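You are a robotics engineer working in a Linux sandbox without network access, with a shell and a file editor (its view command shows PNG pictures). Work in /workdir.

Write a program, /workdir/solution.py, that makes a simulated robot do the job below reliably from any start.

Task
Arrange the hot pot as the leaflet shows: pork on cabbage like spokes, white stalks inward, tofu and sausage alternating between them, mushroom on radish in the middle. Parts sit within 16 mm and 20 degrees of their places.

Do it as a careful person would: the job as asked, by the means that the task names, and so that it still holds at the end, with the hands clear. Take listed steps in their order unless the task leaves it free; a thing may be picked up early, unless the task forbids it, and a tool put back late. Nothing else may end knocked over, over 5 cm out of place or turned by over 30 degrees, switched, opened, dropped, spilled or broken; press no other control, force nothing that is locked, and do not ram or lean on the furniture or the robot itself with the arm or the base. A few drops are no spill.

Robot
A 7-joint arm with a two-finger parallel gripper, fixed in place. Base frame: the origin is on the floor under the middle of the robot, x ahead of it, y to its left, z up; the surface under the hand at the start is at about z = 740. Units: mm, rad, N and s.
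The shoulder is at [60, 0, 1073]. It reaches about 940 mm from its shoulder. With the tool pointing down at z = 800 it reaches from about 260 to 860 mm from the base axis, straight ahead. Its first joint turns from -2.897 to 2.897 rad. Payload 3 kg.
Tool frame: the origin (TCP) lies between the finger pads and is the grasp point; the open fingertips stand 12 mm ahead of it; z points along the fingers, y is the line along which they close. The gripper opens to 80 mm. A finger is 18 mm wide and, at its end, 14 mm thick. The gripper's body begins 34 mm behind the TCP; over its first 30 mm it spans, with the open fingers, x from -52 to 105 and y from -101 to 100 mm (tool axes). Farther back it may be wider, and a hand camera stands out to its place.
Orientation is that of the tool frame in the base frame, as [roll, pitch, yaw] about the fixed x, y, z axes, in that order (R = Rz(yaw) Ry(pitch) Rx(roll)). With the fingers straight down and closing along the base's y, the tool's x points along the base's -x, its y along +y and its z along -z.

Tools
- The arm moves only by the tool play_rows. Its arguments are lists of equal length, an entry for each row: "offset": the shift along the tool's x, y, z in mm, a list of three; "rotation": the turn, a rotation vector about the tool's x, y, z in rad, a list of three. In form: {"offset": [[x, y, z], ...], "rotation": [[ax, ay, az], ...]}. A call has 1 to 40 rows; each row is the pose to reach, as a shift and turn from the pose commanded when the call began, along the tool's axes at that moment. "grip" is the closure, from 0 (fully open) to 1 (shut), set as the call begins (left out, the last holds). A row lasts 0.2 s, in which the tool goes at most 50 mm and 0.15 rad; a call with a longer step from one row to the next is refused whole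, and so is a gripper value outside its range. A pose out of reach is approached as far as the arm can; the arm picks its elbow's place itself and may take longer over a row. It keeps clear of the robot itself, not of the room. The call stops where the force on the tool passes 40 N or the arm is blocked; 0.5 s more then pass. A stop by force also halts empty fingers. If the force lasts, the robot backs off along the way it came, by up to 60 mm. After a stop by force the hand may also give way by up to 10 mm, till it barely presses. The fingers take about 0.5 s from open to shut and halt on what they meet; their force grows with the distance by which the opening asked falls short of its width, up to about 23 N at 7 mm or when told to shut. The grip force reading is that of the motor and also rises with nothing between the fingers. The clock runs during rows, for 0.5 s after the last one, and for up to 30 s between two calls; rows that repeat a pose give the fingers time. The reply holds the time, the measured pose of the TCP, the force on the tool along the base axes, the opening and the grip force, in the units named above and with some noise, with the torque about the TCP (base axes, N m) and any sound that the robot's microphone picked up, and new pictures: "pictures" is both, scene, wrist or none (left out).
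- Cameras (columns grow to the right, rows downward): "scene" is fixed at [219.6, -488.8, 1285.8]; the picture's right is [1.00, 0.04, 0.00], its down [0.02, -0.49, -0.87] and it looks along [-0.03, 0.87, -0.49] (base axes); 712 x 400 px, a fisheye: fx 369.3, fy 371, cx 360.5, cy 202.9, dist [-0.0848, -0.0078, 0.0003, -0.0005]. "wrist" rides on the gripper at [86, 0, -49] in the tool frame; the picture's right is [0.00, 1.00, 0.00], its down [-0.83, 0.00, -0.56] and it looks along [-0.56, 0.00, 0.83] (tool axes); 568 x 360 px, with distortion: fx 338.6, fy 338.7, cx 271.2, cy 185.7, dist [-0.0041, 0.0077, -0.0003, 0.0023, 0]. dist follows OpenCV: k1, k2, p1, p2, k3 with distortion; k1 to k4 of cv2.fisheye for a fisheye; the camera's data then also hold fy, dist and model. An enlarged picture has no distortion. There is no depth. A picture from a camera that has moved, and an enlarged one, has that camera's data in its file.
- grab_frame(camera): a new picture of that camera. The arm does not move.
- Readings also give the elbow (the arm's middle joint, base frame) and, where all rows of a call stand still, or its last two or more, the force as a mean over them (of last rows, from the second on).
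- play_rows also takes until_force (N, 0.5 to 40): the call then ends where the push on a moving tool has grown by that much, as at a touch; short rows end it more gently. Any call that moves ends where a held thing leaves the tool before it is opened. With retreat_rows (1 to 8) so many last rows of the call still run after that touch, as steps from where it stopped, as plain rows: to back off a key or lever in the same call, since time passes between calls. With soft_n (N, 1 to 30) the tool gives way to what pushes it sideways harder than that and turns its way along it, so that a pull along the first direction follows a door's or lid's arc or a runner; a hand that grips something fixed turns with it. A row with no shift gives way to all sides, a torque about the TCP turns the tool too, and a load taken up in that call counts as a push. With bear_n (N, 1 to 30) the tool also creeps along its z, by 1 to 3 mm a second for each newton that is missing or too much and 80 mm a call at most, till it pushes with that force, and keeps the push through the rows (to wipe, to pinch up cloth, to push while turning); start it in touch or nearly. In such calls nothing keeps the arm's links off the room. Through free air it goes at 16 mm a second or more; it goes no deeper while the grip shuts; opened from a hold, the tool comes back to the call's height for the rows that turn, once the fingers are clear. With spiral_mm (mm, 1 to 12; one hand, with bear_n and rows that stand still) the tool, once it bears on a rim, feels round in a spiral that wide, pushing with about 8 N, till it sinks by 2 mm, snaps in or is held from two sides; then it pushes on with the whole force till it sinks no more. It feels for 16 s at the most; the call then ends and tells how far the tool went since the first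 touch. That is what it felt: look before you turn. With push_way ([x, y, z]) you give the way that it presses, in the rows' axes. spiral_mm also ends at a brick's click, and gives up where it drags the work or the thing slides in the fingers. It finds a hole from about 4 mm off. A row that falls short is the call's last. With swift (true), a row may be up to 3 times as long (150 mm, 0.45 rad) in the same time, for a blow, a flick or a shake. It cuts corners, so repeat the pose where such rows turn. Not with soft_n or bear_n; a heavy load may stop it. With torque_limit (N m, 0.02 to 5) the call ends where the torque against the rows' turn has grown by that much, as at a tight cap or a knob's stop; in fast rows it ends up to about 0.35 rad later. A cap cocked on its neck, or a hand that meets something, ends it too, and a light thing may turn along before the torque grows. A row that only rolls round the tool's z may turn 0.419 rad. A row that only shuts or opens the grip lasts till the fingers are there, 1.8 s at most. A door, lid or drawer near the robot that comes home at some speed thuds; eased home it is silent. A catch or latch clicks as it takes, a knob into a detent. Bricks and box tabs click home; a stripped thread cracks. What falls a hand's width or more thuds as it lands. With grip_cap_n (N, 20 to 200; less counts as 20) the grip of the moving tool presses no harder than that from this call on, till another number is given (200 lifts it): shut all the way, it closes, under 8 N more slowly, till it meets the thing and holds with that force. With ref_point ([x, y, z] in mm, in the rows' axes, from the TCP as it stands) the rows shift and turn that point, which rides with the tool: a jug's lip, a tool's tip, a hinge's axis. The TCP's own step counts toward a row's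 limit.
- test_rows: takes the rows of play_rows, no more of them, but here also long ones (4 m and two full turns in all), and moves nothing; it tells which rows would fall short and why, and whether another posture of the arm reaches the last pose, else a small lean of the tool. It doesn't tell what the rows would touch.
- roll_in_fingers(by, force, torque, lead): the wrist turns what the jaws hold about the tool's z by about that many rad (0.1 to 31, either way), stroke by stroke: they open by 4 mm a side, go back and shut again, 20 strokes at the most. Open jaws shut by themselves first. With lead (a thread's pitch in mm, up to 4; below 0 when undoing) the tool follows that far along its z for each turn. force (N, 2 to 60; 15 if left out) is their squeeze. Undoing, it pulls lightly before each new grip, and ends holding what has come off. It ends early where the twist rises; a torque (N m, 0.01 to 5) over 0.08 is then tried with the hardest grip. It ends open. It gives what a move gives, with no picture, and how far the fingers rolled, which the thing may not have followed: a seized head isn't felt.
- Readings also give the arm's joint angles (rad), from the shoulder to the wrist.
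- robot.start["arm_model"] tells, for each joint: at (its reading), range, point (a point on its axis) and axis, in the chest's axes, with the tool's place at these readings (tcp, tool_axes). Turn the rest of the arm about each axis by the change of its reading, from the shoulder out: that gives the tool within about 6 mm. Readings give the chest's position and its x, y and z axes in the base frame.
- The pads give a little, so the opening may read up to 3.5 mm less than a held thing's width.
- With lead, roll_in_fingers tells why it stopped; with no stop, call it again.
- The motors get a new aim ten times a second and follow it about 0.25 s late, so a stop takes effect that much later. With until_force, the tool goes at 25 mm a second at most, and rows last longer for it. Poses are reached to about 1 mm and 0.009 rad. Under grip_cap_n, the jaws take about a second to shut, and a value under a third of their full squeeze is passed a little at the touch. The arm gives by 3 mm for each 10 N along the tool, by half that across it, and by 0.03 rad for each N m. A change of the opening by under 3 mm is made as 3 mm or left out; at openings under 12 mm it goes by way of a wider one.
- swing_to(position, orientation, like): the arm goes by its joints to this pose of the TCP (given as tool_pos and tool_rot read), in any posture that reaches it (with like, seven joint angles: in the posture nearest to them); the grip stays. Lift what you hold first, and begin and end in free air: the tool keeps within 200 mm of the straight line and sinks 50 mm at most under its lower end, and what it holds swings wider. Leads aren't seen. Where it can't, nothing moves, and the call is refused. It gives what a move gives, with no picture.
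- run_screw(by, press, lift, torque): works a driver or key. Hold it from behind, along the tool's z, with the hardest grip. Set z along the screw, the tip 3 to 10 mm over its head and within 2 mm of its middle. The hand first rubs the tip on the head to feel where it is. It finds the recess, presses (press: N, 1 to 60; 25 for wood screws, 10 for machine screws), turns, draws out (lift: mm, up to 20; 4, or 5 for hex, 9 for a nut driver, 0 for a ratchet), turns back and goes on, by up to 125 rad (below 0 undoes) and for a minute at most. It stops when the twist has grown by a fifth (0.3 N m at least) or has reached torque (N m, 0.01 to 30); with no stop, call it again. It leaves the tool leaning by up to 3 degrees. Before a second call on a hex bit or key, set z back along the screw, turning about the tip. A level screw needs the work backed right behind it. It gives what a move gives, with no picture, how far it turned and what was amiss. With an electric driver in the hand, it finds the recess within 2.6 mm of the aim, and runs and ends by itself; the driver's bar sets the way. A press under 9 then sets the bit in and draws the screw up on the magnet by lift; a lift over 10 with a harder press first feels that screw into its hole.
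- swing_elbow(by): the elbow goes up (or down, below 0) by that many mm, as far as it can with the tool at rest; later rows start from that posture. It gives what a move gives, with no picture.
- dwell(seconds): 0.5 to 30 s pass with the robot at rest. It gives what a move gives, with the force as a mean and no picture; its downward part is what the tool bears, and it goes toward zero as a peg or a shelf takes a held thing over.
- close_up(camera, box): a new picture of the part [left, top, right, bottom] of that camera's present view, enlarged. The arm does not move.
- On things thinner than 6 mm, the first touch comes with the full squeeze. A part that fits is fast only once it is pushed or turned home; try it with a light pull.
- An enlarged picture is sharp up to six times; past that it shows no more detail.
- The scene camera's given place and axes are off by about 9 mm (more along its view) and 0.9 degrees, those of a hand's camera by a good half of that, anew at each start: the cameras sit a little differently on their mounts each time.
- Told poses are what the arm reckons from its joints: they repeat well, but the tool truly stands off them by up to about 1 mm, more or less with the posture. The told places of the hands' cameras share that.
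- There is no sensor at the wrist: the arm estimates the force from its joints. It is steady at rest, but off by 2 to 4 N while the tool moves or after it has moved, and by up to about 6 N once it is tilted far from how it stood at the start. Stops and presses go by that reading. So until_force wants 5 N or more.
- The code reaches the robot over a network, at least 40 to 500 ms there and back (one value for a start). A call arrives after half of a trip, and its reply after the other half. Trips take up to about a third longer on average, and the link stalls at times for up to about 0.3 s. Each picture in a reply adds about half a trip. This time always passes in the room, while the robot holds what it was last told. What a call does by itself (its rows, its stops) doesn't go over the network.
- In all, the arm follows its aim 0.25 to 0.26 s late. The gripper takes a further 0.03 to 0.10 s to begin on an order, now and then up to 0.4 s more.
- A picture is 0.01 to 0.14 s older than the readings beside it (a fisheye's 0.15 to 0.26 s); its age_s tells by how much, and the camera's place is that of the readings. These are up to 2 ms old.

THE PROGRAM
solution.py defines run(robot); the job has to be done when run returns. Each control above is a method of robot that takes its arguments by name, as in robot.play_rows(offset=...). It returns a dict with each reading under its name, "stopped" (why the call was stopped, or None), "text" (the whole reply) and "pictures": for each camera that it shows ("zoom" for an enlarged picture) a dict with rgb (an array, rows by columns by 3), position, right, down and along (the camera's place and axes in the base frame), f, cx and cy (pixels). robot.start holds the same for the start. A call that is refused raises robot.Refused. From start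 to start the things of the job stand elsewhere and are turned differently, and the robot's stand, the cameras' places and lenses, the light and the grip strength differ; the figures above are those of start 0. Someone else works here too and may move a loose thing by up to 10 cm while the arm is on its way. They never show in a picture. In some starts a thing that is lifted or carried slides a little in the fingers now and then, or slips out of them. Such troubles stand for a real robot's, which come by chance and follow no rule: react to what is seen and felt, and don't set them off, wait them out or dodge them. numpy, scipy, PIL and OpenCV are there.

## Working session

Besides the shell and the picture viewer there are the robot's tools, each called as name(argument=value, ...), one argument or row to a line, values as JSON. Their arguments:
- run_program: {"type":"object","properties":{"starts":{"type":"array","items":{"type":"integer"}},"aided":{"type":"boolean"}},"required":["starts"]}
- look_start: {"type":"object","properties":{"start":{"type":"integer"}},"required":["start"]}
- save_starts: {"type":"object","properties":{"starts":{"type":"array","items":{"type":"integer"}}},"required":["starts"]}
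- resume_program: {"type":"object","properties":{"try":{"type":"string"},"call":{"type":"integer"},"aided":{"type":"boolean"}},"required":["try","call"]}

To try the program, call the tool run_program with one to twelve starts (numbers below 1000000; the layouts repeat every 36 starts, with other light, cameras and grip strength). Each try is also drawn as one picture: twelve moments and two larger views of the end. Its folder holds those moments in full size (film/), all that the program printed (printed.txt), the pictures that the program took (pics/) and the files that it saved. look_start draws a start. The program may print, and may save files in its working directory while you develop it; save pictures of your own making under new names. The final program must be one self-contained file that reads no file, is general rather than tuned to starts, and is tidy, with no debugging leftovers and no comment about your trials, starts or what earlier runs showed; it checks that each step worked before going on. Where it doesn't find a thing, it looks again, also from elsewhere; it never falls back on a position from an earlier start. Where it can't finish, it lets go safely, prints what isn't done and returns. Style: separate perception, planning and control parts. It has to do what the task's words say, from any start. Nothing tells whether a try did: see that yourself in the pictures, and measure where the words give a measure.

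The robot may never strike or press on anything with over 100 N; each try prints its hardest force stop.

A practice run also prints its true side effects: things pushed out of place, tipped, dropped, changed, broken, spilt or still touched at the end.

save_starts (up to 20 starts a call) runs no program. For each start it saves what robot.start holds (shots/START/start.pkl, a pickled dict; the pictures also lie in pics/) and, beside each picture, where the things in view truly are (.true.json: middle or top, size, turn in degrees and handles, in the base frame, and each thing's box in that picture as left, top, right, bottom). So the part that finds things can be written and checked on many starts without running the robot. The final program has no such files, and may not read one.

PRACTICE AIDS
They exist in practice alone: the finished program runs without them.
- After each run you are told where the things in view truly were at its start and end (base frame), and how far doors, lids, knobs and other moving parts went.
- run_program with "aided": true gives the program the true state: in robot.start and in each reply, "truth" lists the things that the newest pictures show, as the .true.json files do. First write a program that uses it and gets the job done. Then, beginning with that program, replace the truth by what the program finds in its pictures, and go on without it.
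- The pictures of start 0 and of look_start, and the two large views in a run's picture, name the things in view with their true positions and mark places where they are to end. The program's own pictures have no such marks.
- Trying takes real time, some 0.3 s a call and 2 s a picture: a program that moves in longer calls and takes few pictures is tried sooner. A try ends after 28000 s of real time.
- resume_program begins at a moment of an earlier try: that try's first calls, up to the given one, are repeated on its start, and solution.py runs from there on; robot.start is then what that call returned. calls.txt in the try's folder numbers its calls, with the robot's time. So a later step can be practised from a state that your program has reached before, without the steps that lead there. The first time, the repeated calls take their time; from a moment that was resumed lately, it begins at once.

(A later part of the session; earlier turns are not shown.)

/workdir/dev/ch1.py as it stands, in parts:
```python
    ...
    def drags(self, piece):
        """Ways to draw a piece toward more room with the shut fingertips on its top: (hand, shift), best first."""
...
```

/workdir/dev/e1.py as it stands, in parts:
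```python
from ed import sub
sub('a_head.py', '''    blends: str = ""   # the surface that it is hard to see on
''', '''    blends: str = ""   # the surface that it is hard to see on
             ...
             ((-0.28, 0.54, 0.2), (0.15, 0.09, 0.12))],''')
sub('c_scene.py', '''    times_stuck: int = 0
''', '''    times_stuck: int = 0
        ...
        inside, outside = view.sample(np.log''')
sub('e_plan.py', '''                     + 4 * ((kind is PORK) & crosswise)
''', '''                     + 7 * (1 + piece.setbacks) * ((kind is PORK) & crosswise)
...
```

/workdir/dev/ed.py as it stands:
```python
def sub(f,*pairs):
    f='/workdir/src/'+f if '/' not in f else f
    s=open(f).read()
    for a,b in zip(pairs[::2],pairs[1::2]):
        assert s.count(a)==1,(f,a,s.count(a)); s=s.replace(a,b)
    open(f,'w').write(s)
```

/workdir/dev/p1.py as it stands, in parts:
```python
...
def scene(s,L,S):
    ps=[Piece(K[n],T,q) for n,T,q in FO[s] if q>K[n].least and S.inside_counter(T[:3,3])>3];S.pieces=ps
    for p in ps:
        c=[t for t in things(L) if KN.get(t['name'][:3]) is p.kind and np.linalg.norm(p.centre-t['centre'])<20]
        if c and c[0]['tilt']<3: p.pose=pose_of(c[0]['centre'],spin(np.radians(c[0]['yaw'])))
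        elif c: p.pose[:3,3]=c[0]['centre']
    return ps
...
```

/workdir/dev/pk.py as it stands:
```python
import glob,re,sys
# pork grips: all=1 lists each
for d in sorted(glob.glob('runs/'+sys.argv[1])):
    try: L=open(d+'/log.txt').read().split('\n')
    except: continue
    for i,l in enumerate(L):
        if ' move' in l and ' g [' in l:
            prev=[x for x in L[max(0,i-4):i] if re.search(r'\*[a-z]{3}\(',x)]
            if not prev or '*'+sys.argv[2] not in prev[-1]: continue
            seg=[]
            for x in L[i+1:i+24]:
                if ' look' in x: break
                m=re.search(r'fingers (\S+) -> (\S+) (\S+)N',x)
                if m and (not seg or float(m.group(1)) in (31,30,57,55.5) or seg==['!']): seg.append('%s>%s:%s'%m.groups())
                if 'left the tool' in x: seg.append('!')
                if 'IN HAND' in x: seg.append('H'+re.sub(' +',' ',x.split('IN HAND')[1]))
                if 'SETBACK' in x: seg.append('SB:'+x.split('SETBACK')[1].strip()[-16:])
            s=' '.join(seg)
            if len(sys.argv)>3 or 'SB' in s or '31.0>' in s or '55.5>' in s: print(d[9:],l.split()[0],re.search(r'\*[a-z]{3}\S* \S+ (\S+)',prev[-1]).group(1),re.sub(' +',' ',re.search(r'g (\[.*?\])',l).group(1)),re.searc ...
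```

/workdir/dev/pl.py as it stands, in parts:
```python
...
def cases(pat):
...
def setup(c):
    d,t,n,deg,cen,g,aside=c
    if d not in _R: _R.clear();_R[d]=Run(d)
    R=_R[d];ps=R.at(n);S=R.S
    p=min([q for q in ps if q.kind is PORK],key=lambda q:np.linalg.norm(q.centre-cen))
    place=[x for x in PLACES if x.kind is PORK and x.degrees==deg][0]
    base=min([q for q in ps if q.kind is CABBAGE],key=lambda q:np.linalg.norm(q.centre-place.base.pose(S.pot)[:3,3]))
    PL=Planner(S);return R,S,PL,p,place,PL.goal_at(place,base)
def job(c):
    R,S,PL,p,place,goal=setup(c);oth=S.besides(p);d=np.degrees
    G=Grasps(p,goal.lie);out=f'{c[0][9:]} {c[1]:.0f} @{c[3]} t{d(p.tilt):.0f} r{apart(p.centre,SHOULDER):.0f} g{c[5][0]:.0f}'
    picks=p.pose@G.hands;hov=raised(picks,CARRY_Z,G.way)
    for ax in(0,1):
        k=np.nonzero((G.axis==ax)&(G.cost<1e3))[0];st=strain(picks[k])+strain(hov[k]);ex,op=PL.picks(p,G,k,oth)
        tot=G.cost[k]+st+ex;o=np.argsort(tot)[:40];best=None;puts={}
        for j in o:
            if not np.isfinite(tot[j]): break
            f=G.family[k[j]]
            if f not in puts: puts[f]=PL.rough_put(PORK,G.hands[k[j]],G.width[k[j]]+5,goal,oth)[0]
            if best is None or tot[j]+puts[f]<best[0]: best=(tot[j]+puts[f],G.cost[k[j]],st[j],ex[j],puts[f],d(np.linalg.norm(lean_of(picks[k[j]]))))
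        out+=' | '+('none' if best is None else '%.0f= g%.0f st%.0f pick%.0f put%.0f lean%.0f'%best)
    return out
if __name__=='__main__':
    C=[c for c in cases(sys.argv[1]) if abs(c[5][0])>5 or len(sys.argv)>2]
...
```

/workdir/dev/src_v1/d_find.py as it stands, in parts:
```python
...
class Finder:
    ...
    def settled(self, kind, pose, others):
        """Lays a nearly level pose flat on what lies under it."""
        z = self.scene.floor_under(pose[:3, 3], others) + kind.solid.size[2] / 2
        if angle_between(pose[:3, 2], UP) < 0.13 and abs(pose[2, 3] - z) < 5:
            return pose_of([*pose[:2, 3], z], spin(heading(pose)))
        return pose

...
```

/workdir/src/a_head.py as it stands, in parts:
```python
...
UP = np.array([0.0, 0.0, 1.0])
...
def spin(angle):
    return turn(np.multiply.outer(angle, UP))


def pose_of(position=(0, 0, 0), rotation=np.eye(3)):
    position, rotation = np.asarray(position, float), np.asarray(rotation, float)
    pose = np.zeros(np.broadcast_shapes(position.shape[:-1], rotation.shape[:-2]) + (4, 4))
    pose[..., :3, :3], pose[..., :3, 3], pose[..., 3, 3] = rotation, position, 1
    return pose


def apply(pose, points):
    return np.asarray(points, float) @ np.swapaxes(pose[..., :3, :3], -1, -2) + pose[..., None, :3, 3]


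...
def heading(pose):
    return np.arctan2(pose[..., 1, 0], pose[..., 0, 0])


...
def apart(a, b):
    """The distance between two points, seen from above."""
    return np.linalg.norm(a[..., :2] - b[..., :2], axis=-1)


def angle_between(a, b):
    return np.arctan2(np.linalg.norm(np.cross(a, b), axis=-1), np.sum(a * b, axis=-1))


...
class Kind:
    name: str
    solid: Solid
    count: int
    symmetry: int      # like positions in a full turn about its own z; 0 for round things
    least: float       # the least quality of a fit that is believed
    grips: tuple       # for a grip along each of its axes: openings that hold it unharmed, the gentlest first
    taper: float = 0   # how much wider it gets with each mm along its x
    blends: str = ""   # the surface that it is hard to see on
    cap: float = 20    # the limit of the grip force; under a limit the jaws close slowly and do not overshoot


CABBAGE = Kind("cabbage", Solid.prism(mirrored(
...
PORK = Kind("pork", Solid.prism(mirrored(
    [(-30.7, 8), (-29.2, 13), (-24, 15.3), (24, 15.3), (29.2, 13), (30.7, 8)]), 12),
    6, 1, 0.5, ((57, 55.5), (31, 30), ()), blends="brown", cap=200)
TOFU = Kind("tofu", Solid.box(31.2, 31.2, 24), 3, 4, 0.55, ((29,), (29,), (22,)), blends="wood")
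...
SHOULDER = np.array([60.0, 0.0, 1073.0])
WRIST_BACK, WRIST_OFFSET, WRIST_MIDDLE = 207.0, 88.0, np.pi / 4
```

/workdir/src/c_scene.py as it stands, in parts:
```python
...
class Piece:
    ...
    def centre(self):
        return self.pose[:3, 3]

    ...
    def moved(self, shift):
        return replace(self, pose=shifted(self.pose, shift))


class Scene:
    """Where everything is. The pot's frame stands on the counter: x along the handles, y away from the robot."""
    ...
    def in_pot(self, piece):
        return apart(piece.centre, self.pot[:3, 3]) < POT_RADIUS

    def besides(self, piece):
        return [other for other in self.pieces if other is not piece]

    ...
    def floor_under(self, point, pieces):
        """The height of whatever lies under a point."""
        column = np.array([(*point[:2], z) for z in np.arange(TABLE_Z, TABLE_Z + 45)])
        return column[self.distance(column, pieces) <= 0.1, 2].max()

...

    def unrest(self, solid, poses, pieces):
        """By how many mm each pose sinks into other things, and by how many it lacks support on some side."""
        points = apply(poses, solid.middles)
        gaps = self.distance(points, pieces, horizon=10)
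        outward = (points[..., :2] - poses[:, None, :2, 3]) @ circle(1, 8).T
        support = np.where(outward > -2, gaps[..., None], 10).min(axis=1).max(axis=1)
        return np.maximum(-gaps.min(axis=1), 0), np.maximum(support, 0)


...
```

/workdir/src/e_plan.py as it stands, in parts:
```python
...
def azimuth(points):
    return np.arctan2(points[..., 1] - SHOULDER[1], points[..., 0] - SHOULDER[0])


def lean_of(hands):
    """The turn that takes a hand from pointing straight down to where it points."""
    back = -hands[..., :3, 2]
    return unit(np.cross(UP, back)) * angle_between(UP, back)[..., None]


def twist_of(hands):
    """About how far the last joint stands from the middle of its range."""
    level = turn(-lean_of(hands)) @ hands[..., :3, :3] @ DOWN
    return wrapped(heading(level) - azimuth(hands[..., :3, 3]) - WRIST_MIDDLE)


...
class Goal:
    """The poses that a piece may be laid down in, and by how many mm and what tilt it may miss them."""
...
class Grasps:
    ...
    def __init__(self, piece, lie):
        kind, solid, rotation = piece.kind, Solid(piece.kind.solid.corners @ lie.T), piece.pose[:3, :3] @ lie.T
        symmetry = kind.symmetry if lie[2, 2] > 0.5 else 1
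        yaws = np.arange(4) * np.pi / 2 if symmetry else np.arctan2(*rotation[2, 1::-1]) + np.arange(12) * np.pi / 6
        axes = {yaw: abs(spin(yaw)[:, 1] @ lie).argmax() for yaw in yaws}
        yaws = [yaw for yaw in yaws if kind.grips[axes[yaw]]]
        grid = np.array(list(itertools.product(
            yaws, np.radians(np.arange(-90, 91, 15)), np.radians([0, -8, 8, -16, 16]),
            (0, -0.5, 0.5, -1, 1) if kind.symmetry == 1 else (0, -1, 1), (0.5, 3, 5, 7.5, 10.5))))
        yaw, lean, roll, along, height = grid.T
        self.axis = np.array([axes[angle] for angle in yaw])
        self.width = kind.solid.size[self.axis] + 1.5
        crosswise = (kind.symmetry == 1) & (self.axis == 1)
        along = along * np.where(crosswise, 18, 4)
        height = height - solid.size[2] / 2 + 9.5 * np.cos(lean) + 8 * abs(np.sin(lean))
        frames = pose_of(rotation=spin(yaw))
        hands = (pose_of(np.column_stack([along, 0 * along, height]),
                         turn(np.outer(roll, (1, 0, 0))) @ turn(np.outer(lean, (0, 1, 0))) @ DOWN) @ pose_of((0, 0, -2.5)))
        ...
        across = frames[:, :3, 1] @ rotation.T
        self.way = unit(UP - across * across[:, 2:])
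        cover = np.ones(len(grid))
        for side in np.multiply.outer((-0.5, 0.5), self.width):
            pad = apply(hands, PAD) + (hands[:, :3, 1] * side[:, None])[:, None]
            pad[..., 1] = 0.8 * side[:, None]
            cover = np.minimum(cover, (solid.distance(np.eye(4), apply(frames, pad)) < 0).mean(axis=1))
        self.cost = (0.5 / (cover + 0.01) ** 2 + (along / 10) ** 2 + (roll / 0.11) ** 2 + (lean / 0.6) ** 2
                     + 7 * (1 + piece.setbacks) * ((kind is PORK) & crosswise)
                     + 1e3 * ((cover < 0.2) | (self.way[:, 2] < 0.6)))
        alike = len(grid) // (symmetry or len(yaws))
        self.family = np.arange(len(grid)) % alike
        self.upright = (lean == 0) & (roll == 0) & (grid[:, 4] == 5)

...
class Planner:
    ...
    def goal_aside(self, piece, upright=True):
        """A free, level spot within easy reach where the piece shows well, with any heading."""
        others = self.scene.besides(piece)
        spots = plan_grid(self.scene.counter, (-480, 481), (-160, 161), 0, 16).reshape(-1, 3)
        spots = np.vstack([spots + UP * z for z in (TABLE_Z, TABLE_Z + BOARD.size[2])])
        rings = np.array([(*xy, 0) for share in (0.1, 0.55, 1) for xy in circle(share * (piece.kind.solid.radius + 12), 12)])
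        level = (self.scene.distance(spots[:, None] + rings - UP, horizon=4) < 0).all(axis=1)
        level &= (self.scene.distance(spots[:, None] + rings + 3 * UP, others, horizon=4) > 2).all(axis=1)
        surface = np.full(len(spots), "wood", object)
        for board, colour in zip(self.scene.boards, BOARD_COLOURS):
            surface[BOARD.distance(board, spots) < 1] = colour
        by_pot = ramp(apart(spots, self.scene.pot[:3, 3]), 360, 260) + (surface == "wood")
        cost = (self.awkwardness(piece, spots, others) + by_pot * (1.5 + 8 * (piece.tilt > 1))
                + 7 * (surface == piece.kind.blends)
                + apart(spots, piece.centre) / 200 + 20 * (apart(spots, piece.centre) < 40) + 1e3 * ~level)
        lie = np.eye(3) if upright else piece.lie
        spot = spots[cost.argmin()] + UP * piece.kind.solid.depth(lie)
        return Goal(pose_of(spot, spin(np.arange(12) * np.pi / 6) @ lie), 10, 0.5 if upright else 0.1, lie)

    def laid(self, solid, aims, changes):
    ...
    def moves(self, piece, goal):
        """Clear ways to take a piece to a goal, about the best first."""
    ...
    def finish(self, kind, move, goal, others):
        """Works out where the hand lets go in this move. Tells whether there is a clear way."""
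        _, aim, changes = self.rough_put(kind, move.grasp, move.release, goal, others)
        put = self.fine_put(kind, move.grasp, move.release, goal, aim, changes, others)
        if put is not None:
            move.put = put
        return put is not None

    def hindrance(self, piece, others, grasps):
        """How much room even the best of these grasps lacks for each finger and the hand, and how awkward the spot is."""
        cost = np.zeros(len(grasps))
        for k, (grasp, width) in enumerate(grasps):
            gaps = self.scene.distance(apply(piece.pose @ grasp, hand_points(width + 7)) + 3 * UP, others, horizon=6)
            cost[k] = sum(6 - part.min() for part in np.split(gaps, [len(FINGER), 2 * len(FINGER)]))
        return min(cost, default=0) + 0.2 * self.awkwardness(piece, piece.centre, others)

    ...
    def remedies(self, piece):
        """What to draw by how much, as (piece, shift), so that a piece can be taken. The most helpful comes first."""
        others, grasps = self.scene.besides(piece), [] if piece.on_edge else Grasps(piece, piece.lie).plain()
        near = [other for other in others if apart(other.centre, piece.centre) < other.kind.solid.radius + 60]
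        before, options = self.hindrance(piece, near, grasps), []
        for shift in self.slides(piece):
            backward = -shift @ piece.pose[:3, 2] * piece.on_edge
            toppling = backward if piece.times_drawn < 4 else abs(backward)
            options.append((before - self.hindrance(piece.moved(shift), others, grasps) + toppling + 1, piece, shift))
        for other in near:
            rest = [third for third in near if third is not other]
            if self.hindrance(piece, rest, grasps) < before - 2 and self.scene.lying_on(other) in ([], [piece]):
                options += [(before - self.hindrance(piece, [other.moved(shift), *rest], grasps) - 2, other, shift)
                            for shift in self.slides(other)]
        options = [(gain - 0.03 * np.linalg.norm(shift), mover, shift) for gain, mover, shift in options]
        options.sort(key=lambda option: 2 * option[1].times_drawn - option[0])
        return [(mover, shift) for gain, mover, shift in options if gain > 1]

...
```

View /workdir/dev/m.png

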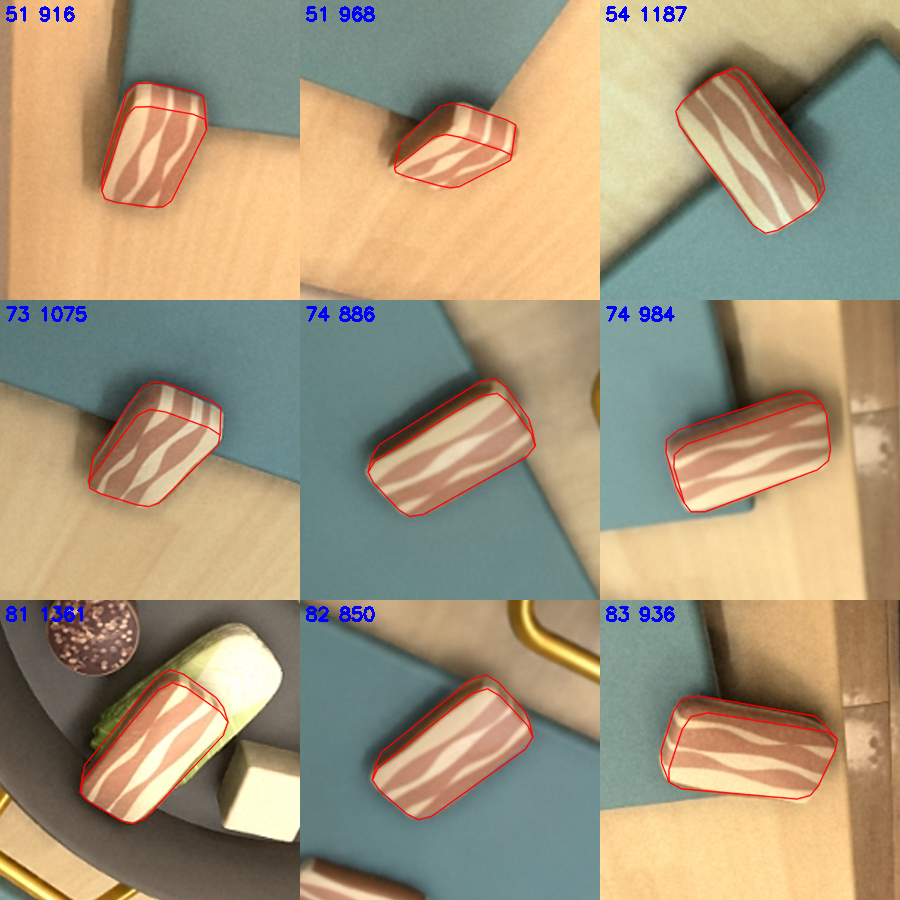

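```bash
cd /workdir && python3 dev/pk.py "0[1-3]*" por 1 | awk '{t=substr($3,2)+0; if(t>8 && $0 ~ /57.0>|55.5>|58.0>/) print}' | cut -c1-170; grep -h -B2 "DRAW True por" runs/*/log.txt | grep "drag\|DRAW" | cut -c1-150 | head -40; grep -l -i "broke" runs/*/printed.txt | head
```

```text
start1 1066.6 t39 [-0.3 4.6 8.1] 25/13 57.0>57.4:1.2
start7 1015.8 t26 [0. 4. 9.] 26/0 57.0>57.2:1.6
start4 1860.3 t9 [0. 4. 9.] 9/1 57.0>57.7:1.3
start4 2279.2 t31 [ 0. 4.6 10.7] 16/14 57.0>57.7:1.4
start4 1322.3 t26 [ 0. 2.6 10.7] 11/14 57.0>57.4:1.6
start4 1365.6 t24 [-0. -0.6 10.7] 10/13 57.0>57.7:1.7
start10 1435.3 t43 [-0. -3.2 8.9] 14/26 57.0>57.2:1.1
start10 1600.1 t35 [-0. -3.4 10.7] 21/13 57.0>57.2:1.4 !
start12 3080.9 t18 [ 0.3 -2. 9. ] 10/4 57.0>57.6:1.9 ! H 302 None 0.0 SB: has slipped out
start9 2240.3 t26 [ 0. 4.6 10.7] 16/14 ! 57.0>55.4:2.2 H 249 [-2.3 -0.3 -5.7] 2.2
start39 1090.0 t17 [ 0. 4.6 10.7] 11/14 57.0>57.8:1.7
start43 1415.5 t26 [0. 4. 9.] 26/0 ! 57.0>57.0:1.7
start51 1075.1 t34 [-0. -0.6 10.7] 20/14 ! 57.0>56.4:1.7
start52 1078.7 t22 [-0. -4.6 10.7] 8/14 57.0>57.7:0.9
start54 1448.8 t25 [-0.3 -4.6 8.1] 11/12 ! 57.0>57.1:1.9
start56 1177.5 t20 [0.3 2. 9. ] 13/4 ! 57.0>54.0:28.8
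start57 1146.0 t17 [ 0. 4.6 12.7] 16/14 ! 57.0>57.2:1.8
start73 1025.3 t35 [0. 1.2 8.9] 6/26 57.0>57.4:1.0 H 124 [-3.3 -0.2 3.1] 1.4
start74 1124.3 t20 [ 0.3 -4. 9. ] 13/4 ! 57.0>57.0:1.7
start76 1162.1 t24 [ 0. 4.6 10.7] 9/14 ! 57.0>57.0:1.3 H 145 [-2.1 -0.2 -4.5] 1.4
start76 1207.5 t24 [-0. -0.6 10.7] 10/14 ! 57.0>57.7:1.3
start80 1413.3 t23 [ 0. 0.6 10.7] 9/14 57.0>57.5:1.6
start80 1467.8 t21 [-0. -0.6 10.7] 8/14 57.0>57.5:0.8 H 164 [ 2.7 0.7 -7.3] 1.5 SB:r in the fingers
start81 1115.3 t26 [ 0. 4.6 10.7] 16/14 ! 57.0>57.0:2.0
start82 1034.0 t27 [-0. -2.6 10.7] 14/14 ! 57.0>57.1:1.4
start82 1081.8 t34 [-0. -1.4 10.7] 20/14 57.0>57.3:1.7
start83 1086.8 t21 [0. 0. 9.] 21/1 57.0>57.8:1.4
3089.2   drag [-7.5 13.   0. ] [-7.5 13.   0. ] [-7.4 12.9 -4.1] F [0.0, 0.1, 4.9]
3090.7   DRAW True por(436,323,763 y168 t78 q0.62) [-7.5 13.   0. ]
3171.7   drag [25.  43.3  0. ] [27.5 47.6  0. ] [26.9 47.7 -7. ] F [1.1, -2.3, 4.4]
3173.2   DRAW True por(429,337,762 y-12 t84 q0.55) [25.  43.3  0. ]
4169.4   drag [-7.5 13.   0. ] [-7.5 13.   0. ] [-7.2 12.9 -4.3] F [-0.5, -0.8, 4.1]
4171.7   DRAW True por(430,335,762 y169 t75 q0.51) [-7.5 13.   0. ]
4268.1   drag [25.  43.3  0. ] [10.  17.3  0. ] [ 9.4 17.1 -8.3] F [0.4, -3.8, 2.1]
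4269.5   DRAW True por(426,340,761 y-16 t91 q0.65) [25.  43.3  0. ]
4388.3   drag [25.  43.3  0. ] [ 7.5 13.   0. ] [ 7.7 13.3 -8.6] F [2.9, 0.0, 3.6]
4389.7   DRAW True por(426,337,762 y-13 t85 q0.73) [25.  43.3  0. ]
4437.9   drag [ 7.5 13.   0. ] [2.5 4.3 0. ] [ 2.3  3.1 -3.3] F [1.2, -1.1, 5.6]
4439.3   DRAW True por(427,335,762 y169 t75 q0.53) [ 7.5 13.   0. ]
4604.4   drag [25.  43.3  0. ] [5.  8.7 0. ] [ 5.8  9.  -8. ] F [2.4, 0.4, 0.1]
4605.9   DRAW True por(427,336,761 y-12 t87 q0.62) [25.  43.3  0. ]
4767.8   drag [-15.   0.   0.] [-15.   0.   0.] [-14.2   0.   -1.7] F [1.9, -1.0, 2.7]
4769.3   DRAW True por(359,349,768 y133 t0 q0.76) [-15.   0.   0.]
4860.7   drag [ 0. 15.  0.] [ 0. 15.  0.] [ 0.4 14.2 -4.3] F [1.4, -1.6, 4.4]
4862.2   DRAW True por(425,331,761 y-18 t41 q0.78) [ 0. 15.  0.]
4920.6   drag [ 0. 15.  0.] [0. 5. 0.] [-0.1  4.8 -8.4] F [0.5, -0.9, 2.2]
4922.0   DRAW True por(423,330,760 y-17 t37 q0.78) [ 0. 15.  0.]
1218.7   drag [-43.3  25.    0. ] [-17.3  10.    0. ] [-18.   10.5  -8.2] F [1.7, -1.2, -0.7]
1220.0   DRAW True por(908,204,756 y-92 t87 q0.73) [-43.3  25.    0. ]
```

```bash
cd /workdir && grep -n -B12 -A8 "SETBACK.*short" runs/034_start72/log.txt runs/034_start77/log.txt | cut -d/ -f2- | sed 's/log.txt//' | cut -c1-230
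```

```text
034_start72/-196-1171.1   move g [0. 0. 9.] op 77 lean 0/0 tw 0.1/-1.5 to [ 534.5 -140.6  769.1] r 702
034_start72/-197-1181.5   down [0.3 0.2 0. ] F [-1.6, -2.0, -0.6] grip 77.0 0.0 q3 0.4
034_start72/-198-1182.6   fingers 57.0 -> 57.5 1.1N
034_start72/-199-1193.1   down [ 0.   0.3 -0. ] F [-2.6, -0.6, 0.2] grip 57.5 0.9 q3 0.3
034_start72/-200-1194.0   fingers 67.9 -> 68.4 0.1N
034_start72/-201-1202.2   look [150, 151] *por(535,-139,768 y-150 t0 q0.93)d2
034_start72/-202-1202.2 FILL pork at 0 degrees try 0 call 683 cpu 211
034_start72/-203-1213.4   look [152, 153] *por(488,-521,758 y94 t0 q0.90)d0
034_start72/-204-1213.4   move g [-18.   0.   9.] op 46 lean 0/0 tw 1.8/-2.1 to [ 607.4 -182.4  769. ] r 689
034_start72/-205-1228.2   down [ 0.1 -0.2  0.2] F [0.8, 0.9, 0.2] grip 46.0 0.0 q3 0.4
034_start72/-206-1229.2   fingers 31.0 -> 31.2 1.0N
034_start72/-207-1241.2   STOPPED stopped in row 7: the force on the tool changed by as much as was asked; the commanded pose now lies on the row's line, as far along as the tool got [-2.1, 0.2, -0.5]
034_start72/:208:1243.3 SETBACK follow the hand ended 8 mm short (stopped in row 7: the force on the tool changed by as much as was asked; the commanded pose now lies on the row's line, as far along as the tool got)
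034_start72/-209-1243.3   BRING BACK
034_start72/-210-1256.6   down [-0.5  0.1  0. ] F [-0.2, -0.6, -0.5] grip 30.9 0.1 q3 0.4
034_start72/-211-1257.7   fingers 37.1 -> 37.1 0.1N
034_start72/-212-1266.5   look [156, 157] -por(488,-521,759 y94 t0 q0.90)
034_start72/-213-1266.5 SEARCH ['pork']
034_start72/-214-1285.5   look [158, 159]
034_start72/-215-1301.5   look [160, 161]
034_start72/-216-1318.8   look [162, 163] +por(609,-181,768 y-90 t0 q0.80)
--
034_start77/-57- 375.3 FILL cabbage at 180 degrees try 0 call 212 cpu 84
034_start77/-58- 385.9   look [53, 54] *cab(70,531,760 y112 t0 q1.05)d0
034_start77/-59- 385.9   move g [0. 0. 7.] op 58 lean 0/0 tw -0.4/0.5 to [293.4 488.3 755. ] r 531
034_start77/-60- 396.6   down [0.4 0.2 0. ] F [0.2, -1.7, 2.3] grip 56.8 0.1 q3 0.4
034_start77/-61- 398.1   fingers 34.5 -> 36.8 12.6N
034_start77/-62- 407.9   down [-0.   0.6  0.4] F [1.2, -0.3, 1.5] grip 36.8 13.0 q3 0.4
034_start77/-63- 408.7   fingers 48.5 -> 48.8 0.2N
034_start77/-64- 416.2   look [57, 58] *cab(294,489,754 y136 t0 q1.06)d1
034_start77/-65- 416.2 FILL sausage at 210 degrees try 0 call 239 cpu 90
034_start77/-66- 425.5   look [59, 60] *sau(660,382,750 y108 t0 q0.89)d0
034_start77/-67- 425.5   move g [ 0.  -0.3  9.5] op 48 lean 8/9 tw 0.5/-0.6 to [261.1 451.1 757.4] r 711
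034_start77/-68- 436.4   STOPPED stopped in row 5: the force on the tool changed by as much as was asked; the commanded pose now lies on the row's line, as far along as the tool got [0.3, -2.1, 2.5]
034_start77/:69: 437.9 SETBACK follow the hand ended 17 mm short (stopped in row 5: the force on the tool changed by as much as was asked; the commanded pose now lies on the row's line, as far along as the tool got)
034_start77/-70- 439.3 FILL sausage at 210 degrees try 1 call 252 cpu 96
034_start77/-71- 445.8   look [62, 63] ~sau(770,260,750 y-101 t0 q0.86)d8 *sau(721,346,750 y1 t0 q0.85)d0 +sau(709,391,750 y-139 t0 q0.84) -sau(660,382,750 y108 t0 q0.89)
034_start77/-72- 445.8   move g [-0.2 -0.3  9.5] op 48 lean 8/9 tw -1.8/-0.6 to [261.3 451.3 757.4] r 746
034_start77/-73- 458.0   down [0.8 0.3 0. ] F [1.5, -0.9, 1.7] grip 47.6 0.0 q3 0.0
034_start77/-74- 459.3   fingers 29.3 -> 31.2 12.0N
034_start77/-75- 468.8   STOPPED stopped in row 8: the force on the tool changed by as much as was asked; the commanded pose now lies on the row's line, as far along as the tool got [0.0, -0.8, 1.1]
034_start77/-76- 471.3   down [-0.2 -0.5 -0.3] F [0.0, -0.8, 1.1] grip 31.2 11.8 q3 0.5
034_start77/-77- 472.1   fingers 38.9 -> 39.2 0.2N
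```

```bash
cd /workdir && rm -rf dev/src_v5 && cp -r src dev/src_v5 && cat dev/ed.py && cd dev && python3 - <<'EOF'
from ed import sub
sub('a_head.py',
'''    cap: float = 20    # the limit of the grip force; under a limit the jaws close slowly and do not overshoot
''','''    cap: float = 20    # the limit of the grip force; under a limit the jaws close slowly and do not overshoot
    frail: int = -1    # the axis along which a grip holds badly and may crush it
''',
'''((57, 55.5), (31, 30), ()), blends="brown", cap=200)''','''((57, 55.5), (31,), ()), blends="brown", cap=200, frail=1)''')
sub('e_plan.py',
'''        yaws = [yaw for yaw in yaws if kind.grips[axes[yaw]]]
        grid = np.array(list(itertools.product(
            yaws, np.radians(np.arange(-90, 91, 15)), np.radians([0, -8, 8, -16, 16]),
            (0, -0.5, 0.5, -1, 1) if kind.symmetry == 1 else (0, -1, 1), (0.5, 3, 5, 7.5, 10.5))))
''','''        yaws = [yaw for yaw in yaws if kind.grips[axes[yaw]] and (axes[yaw] != kind.frail or piece.times_stuck > 3)]
        thin = solid.size[2] < 14
        grid = np.array(list(itertools.product(
            yaws, np.radians(np.arange(-90, 91, 15)), np.radians([0, -8, 8, -16, 16] + [-12, 12] * thin),
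            (0, -0.5, 0.5, -1, 1) if kind.symmetry == 1 else (0, -1, 1),
            (-1, 0.5, 2, 3.5, 5) if thin else (0.5, 3, 5, 7.5, 10.5))))
''',
'''                     + 7 * (1 + piece.setbacks) * ((kind is PORK) & crosswise)
''','''                     + 30 * (self.axis == kind.frail)
''',
'''        return Goal(pose_of(spot, spin(np.arange(12) * np.pi / 6) @ lie), 10, 0.5 if upright else 0.1, lie)
''','''        yaws = np.arange(12) * np.pi / 6
        if piece.kind.symmetry == 1 and not self.scene.in_pot(piece):
            across = np.pi / 2 * (piece.kind.frail != 1)
            yaws = azimuth(spot) + WRIST_MIDDLE + across + np.add.outer((0, np.pi), (0, -0.25, 0.25, -0.5, 0.5)).ravel()
        return Goal(pose_of(spot, spin(yaws) @ lie), 10, 0.5 if upright else 0.1, lie)
''',
'''        """A free, level spot within easy reach where the piece shows well, with any heading."""
''','''        """A free, level spot in easy reach where the piece shows well and the hand can take it either way round."""
''',
'''            options.append((before - self.hindrance(piece.moved(shift), others, grasps) + toppling + 1, piece, shift))
''','''            after = self.hindrance(self.scene.settled(piece.moved(shift), others), others, grasps)
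            options.append((before - after + toppling + 1, piece, shift))
''')
sub('c_scene.py',
'''    def unrest(self, solid, poses, pieces):
''','''    def settled(self, piece, others):
        """A leaning piece as it lies once it has sunk flat, if there is nothing left for it to lean on."""
        solid = piece.kind.solid
        z = self.floor_under(piece.centre, others) + solid.size[2] / 2
        flat = pose_of([*piece.centre[:2], z], spin(heading(piece.pose)))
        return replace(piece, pose=flat) if piece.tilt < 1 and max(self.unrest(solid, flat[None], others)) < 1.5 else piece

    def unrest(self, solid, poses, pieces):
''')
EOF
cd /workdir; cat > dev/pl3.py <<'EOF'
from pl import *
def job(c):
    R,S,PL,p,place,goal=setup(c);oth=S.besides(p);d=np.degrees;t0=time.time()
    out=f'{c[0][9:]} {c[1]:.0f} @{c[3]} t{d(p.tilt):.0f} r{apart(p.centre,SHOULDER):.0f}'
    for g in (goal,PL.goal_aside(p)):
        m=next((m for m in itertools.islice(PL.moves(p,g),25) if PL.finish(p.kind,m,g,oth)),None)
        if m is None: out+=' | none';continue
        T=m.put@np.linalg.inv(m.grasp);tips=apply(m.grasp,[(0,31,12),(0,-31,12)])[:,2]+6
        out+=f' | g{m.grasp[:3,3].round(1)} tips{tips.round(1)} op{m.opening:.0f} lean {d(np.linalg.norm(lean_of(m.pick))):.0f}/{d(np.linalg.norm(lean_of(m.put))):.0f} tilt {d(angle_between(T[:3,2],UP)):.0f} tw {twist_of(m.pick):.1f}/{twist_of(m.put):.1f}'
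        break
    rem=PL.remedies(p)[:2]
    out+=' | '+' '.join(('own' if a is p else a.kind.name)+str(s[:2].round(0))+'t%.0f'%d(S.settled(a.moved(s),oth).tilt) for a,s in rem)
    return out+' %.0fs'%(time.time()-t0)
if __name__=='__main__':
    C=[c for c in cases(sys.argv[1]) if abs(c[5][0])>5 or len(sys.argv)>2]
    with Pool(2) as pool:
        for o in pool.imap(job,C): print(re.sub(' +',' ',o),flush=True)
EOF
export OMP_NUM_THREADS=1 OPENBLAS_NUM_THREADS=1; time python3 dev/pl3.py "034_*"
```

```text
def sub(f,*pairs):
    f='/workdir/src/'+f if '/' not in f else f
    s=open(f).read()
    for a,b in zip(pairs[::2],pairs[1::2]):
        assert s.count(a)==1,(f,a,s.count(a)); s=s.replace(a,b)
    open(f,'w').write(s)multiprocessing.pool.RemoteTraceback: 
"""
Traceback (most recent call last):
  File "/workdir/dev/pl3.py", line 6, in job
    m=next((m for m in itertools.islice(PL.moves(p,g),25) if PL.finish(p.kind,m,g,oth)),None)
  File "/workdir/dev/pl3.py", line 6, in <genexpr>
    m=next((m for m in itertools.islice(PL.moves(p,g),25) if PL.finish(p.kind,m,g,oth)),None)
                       ~~~~~~~~~~~~~~~~^^^^^^^^^^^^^^^^^^
  File "/workdir/src/e_plan.py", line 335, in moves
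    grasps = Grasps(piece, goal.lie)
  File "/workdir/src/e_plan.py", line 127, in __init__
    yaws, np.radians(np.arange(-90, 91, 15)), np.radians([0, -8, 8, -16, 16] + [-12, 12] * thin),
                                                                               ~~~~~~~~~~^~~~~~
TypeError: can't multiply sequence by non-int of type 'numpy.bool'
"""

The above exception was the direct cause of the following exception:

Traceback (most recent call last):
  File "/workdir/dev/pl3.py", line 17, in <module>
    for o in pool.imap(job,C): print(re.sub(' +',' ',o),flush=True)
             ~~~~~~~~~^^^^^^^
TypeError: can't multiply sequence by non-int of type 'numpy.bool'

real	0m0.892s
user	0m0.787s
sys	0m0.171s
```

```bash
cd /workdir/dev && python3 - <<'EOF'
from ed import sub
sub('e_plan.py',
'''        thin = solid.size[2] < 14
        grid = np.array(list(itertools.product(
            yaws, np.radians(np.arange(-90, 91, 15)), np.radians([0, -8, 8, -16, 16] + [-12, 12] * thin),
            (0, -0.5, 0.5, -1, 1) if kind.symmetry == 1 else (0, -1, 1),
            (-1, 0.5, 2, 3.5, 5) if thin else (0.5, 3, 5, 7.5, 10.5))))
''','''        rolls, heights = (0, -8, 8, -16, 16), (0.5, 3, 5, 7.5, 10.5)
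        if solid.size[2] < 14:
            rolls, heights = (*rolls, -12, 12), (-1, 0.5, 2, 3.5, 5)
        grid = np.array(list(itertools.product(
            yaws, np.radians(np.arange(-90, 91, 15)), np.radians(rolls),
            (0, -0.5, 0.5, -1, 1) if kind.symmetry == 1 else (0, -1, 1), heights)))
''')
EOF
cd /workdir;export OMP_NUM_THREADS=1 OPENBLAS_NUM_THREADS=1; time python3 dev/pl3.py "034_*"
```

```text
51 873 @60 t24 r481 | g[-0. -4. 8.] tips[2. 2.] op77 lean 24/1 tilt 1 tw 2.6/0.4 | 1s
51 916 @300 t19 r653 | g[0.5 4. 6.4] tips[-5.7 7.2] op77 lean 9/4 tilt 8 tw 0.0/1.5 | own[25. 43.]t0 own[ 8. 13.]t19 1s
51 968 @0 t25 r851 | none | none | own[-26. -15.]t0 own[-13. -7.]t0 1s
51 1022 @0 t0 r846 | g[ 0. 5.2 11.9] tips[7.5 7.5] op77 lean 30/20 tilt 11 tw -0.1/2.5 | own[-50. 0.]t0 own[-43. -25.]t0 1s
54 1187 @0 t23 r578 | g[-0.7 -2. 4.9] tips[-9.2 7.9] op77 lean 8/5 tilt 11 tw 0.0/-0.6 | own[-13. -7.]t0 own[ 8. 13.]t0 1s
72 1213 @0 t0 r674 | g[0. 2. 9.5] tips[3.5 3.5] op77 lean 0/0 tilt 0 tw 0.2/2.6 | 1s
73 1075 @0 t24 r658 | none | none | own[-13. -7.]t0 own[ 8. 13.]t0 1s
74 886 @180 t0 r575 | none | none | own[ 25. -43.]t0 own[ 43. -25.]t0 2s
74 984 @240 t22 r441 | g[ 0.5 -0. 6.4] tips[-5.7 7.2] op77 lean 10/4 tilt 8 tw -1.9/0.1 | own[15. 0.]t0 own[ 0. 15.]t0 1s
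76 974 @180 t0 r562 | g[0. 0. 9.5] tips[3.5 3.5] op77 lean 0/0 tilt 0 tw 0.6/2.4 | 2s
81 1166 @0 t15 r618 | none | g[-0. -4.6 9.7] tips[4.1 4.1] op77 lean 10/11 tilt 4 tw -0.1/1.1 | 1s
81 1213 @0 t18 r603 | none | g[-0. -2.6 9.7] tips[4.1 4.1] op77 lean 9/10 tilt 5 tw -0.1/1.1 | 1s
81 1254 @0 t18 r605 | none | g[-0. -2.6 9.7] tips[4.1 4.1] op77 lean 9/10 tilt 5 tw -0.1/1.1 | 1s
81 1300 @0 t14 r586 | none | g[0. 0. 9.5] tips[3.5 3.5] op77 lean 14/0 tilt 0 tw -0.0/-1.6 | 1s
81 1361 @0 t0 r501 | none | none | own[-43. 25.]t0 own[-26. 15.]t0 2s
82 850 @180 t0 r524 | g[-0. -4.6 12.7] tips[7.1 7.1] op70 lean 15/14 tilt 1 tw -0.6/-0.9 | own[-25. -43.]t0 own[ -0. -30.]t0 1s
82 995 @60 t0 r524 | g[-0. -4.6 9.7] tips[4.1 4.1] op77 lean 15/13 tilt 3 tw 0.4/-2.6 | own[13. 7.]t0 own[15. 0.]t0 1s
82 1128 @0 t0 r523 | g[0. 2. 9.5] tips[3.5 3.5] op77 lean 0/0 tilt 0 tw 0.4/2.5 | own[ 8. 13.]t0 own[13. 7.]t0 1s
83 936 @240 t20 r456 | g[ 0.5 -0. 4.9] tips[-7.2 5.7] op77 lean 9/3 tilt 9 tw -2.3/0.2 | own[ 8. 13.]t0 1s
real	0m13.372s
user	0m22.038s
sys	0m1.742s
```

```bash
cd /workdir/dev && python3 - <<'EOF'
from ed import sub
sub('e_plan.py','(-1, 0.5, 2, 3.5, 5)','(-1, 0.5, 1.75, 3, 5)')
EOF
cd /workdir;export OMP_NUM_THREADS=1 OPENBLAS_NUM_THREADS=1; python3 dev/pl3.py "034_*" | cut -c1-110; cat dev/build.sh; dev/build.sh
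```

```text
51 873 @60 t24 r481 | g[-0. -4. 9.] tips[3. 3.] op77 lean 24/0 tilt 0 tw 2.6/0.4 | 1s
51 916 @300 t19 r653 | g[0.5 4. 6.4] tips[-5.7 7.2] op77 lean 9/4 tilt 8 tw 0.0/1.5 | own[25. 43.]t0 own[ 8. 1
51 968 @0 t25 r851 | none | none | own[-26. -15.]t0 own[-13. -7.]t0 1s
51 1022 @0 t0 r846 | g[ 0. 5.2 11.4] tips[7. 7.] op77 lean 30/20 tilt 11 tw -0.1/2.5 | own[-50. 0.]t0 own[-43.
54 1187 @0 t23 r578 | g[-0.7 -2. 4.9] tips[-9.2 7.9] op77 lean 8/5 tilt 11 tw 0.0/-0.6 | own[-13. -7.]t0 own[ 
72 1213 @0 t0 r674 | g[0. 2. 9.] tips[3. 3.] op77 lean 0/1 tilt 1 tw 0.2/2.6 | 2s
73 1075 @0 t24 r658 | none | none | own[-13. -7.]t0 own[ 8. 13.]t0 1s
74 886 @180 t0 r575 | none | none | own[ 25. -43.]t0 own[ 43. -25.]t0 2s
74 984 @240 t22 r441 | g[ 0.5 -0. 6.4] tips[-5.7 7.2] op77 lean 10/4 tilt 8 tw -1.9/0.1 | own[15. 0.]t0 own[ 0
76 974 @180 t0 r562 | g[0. 0. 9.] tips[3. 3.] op77 lean 0/1 tilt 1 tw 0.6/2.4 | 3s
81 1166 @0 t15 r618 | none | g[-0. -4.6 9.4] tips[3.8 3.8] op77 lean 10/9 tilt 6 tw -0.1/1.1 | 1s
81 1213 @0 t18 r603 | none | g[-0. -4. 9.] tips[3. 3.] op77 lean 18/0 tilt 0 tw -0.1/-1.6 | 1s
81 1254 @0 t18 r605 | none | g[-0. -2.6 9.4] tips[3.8 3.8] op77 lean 9/10 tilt 5 tw -0.1/1.1 | 2s
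81 1300 @0 t14 r586 | none | g[-0. -4. 9.] tips[3. 3.] op77 lean 14/0 tilt 0 tw -0.0/-1.6 | 1s
81 1361 @0 t0 r501 | none | none | own[-43. 25.]t0 own[-26. 15.]t0 3s
82 850 @180 t0 r524 | g[-0. -4.6 12.7] tips[7.1 7.1] op70 lean 15/14 tilt 1 tw -0.6/-0.9 | own[-25. -43.]t0 ow
82 995 @60 t0 r524 | g[-0. -4.6 10.7] tips[5.1 5.1] op77 lean 15/14 tilt 2 tw 0.4/-2.6 | own[13. 7.]t0 own[15.
82 1128 @0 t0 r523 | g[0. 2. 9.] tips[3. 3.] op77 lean 0/1 tilt 1 tw 0.4/2.6 | own[ 8. 13.]t0 own[13. 7.]t0 2s
83 936 @240 t20 r456 | g[ 0.3 -0. 9. ] tips[-1.2 7.4] op77 lean 13/3 tilt 5 tw -2.3/0.2 | own[ 8. 13.]t0 1s
#!/bin/bash
cd /workdir; cat src/*.py > solution.py; [ "$1" = final ] || cat dev/wrap.py >> solution.py; python3 -c "import ast;ast.parse(open('solution.py').read())"; python3 -m pyflakes solution.py 2>/dev/null | head; wc -l solution.py
2066 solution.py
```

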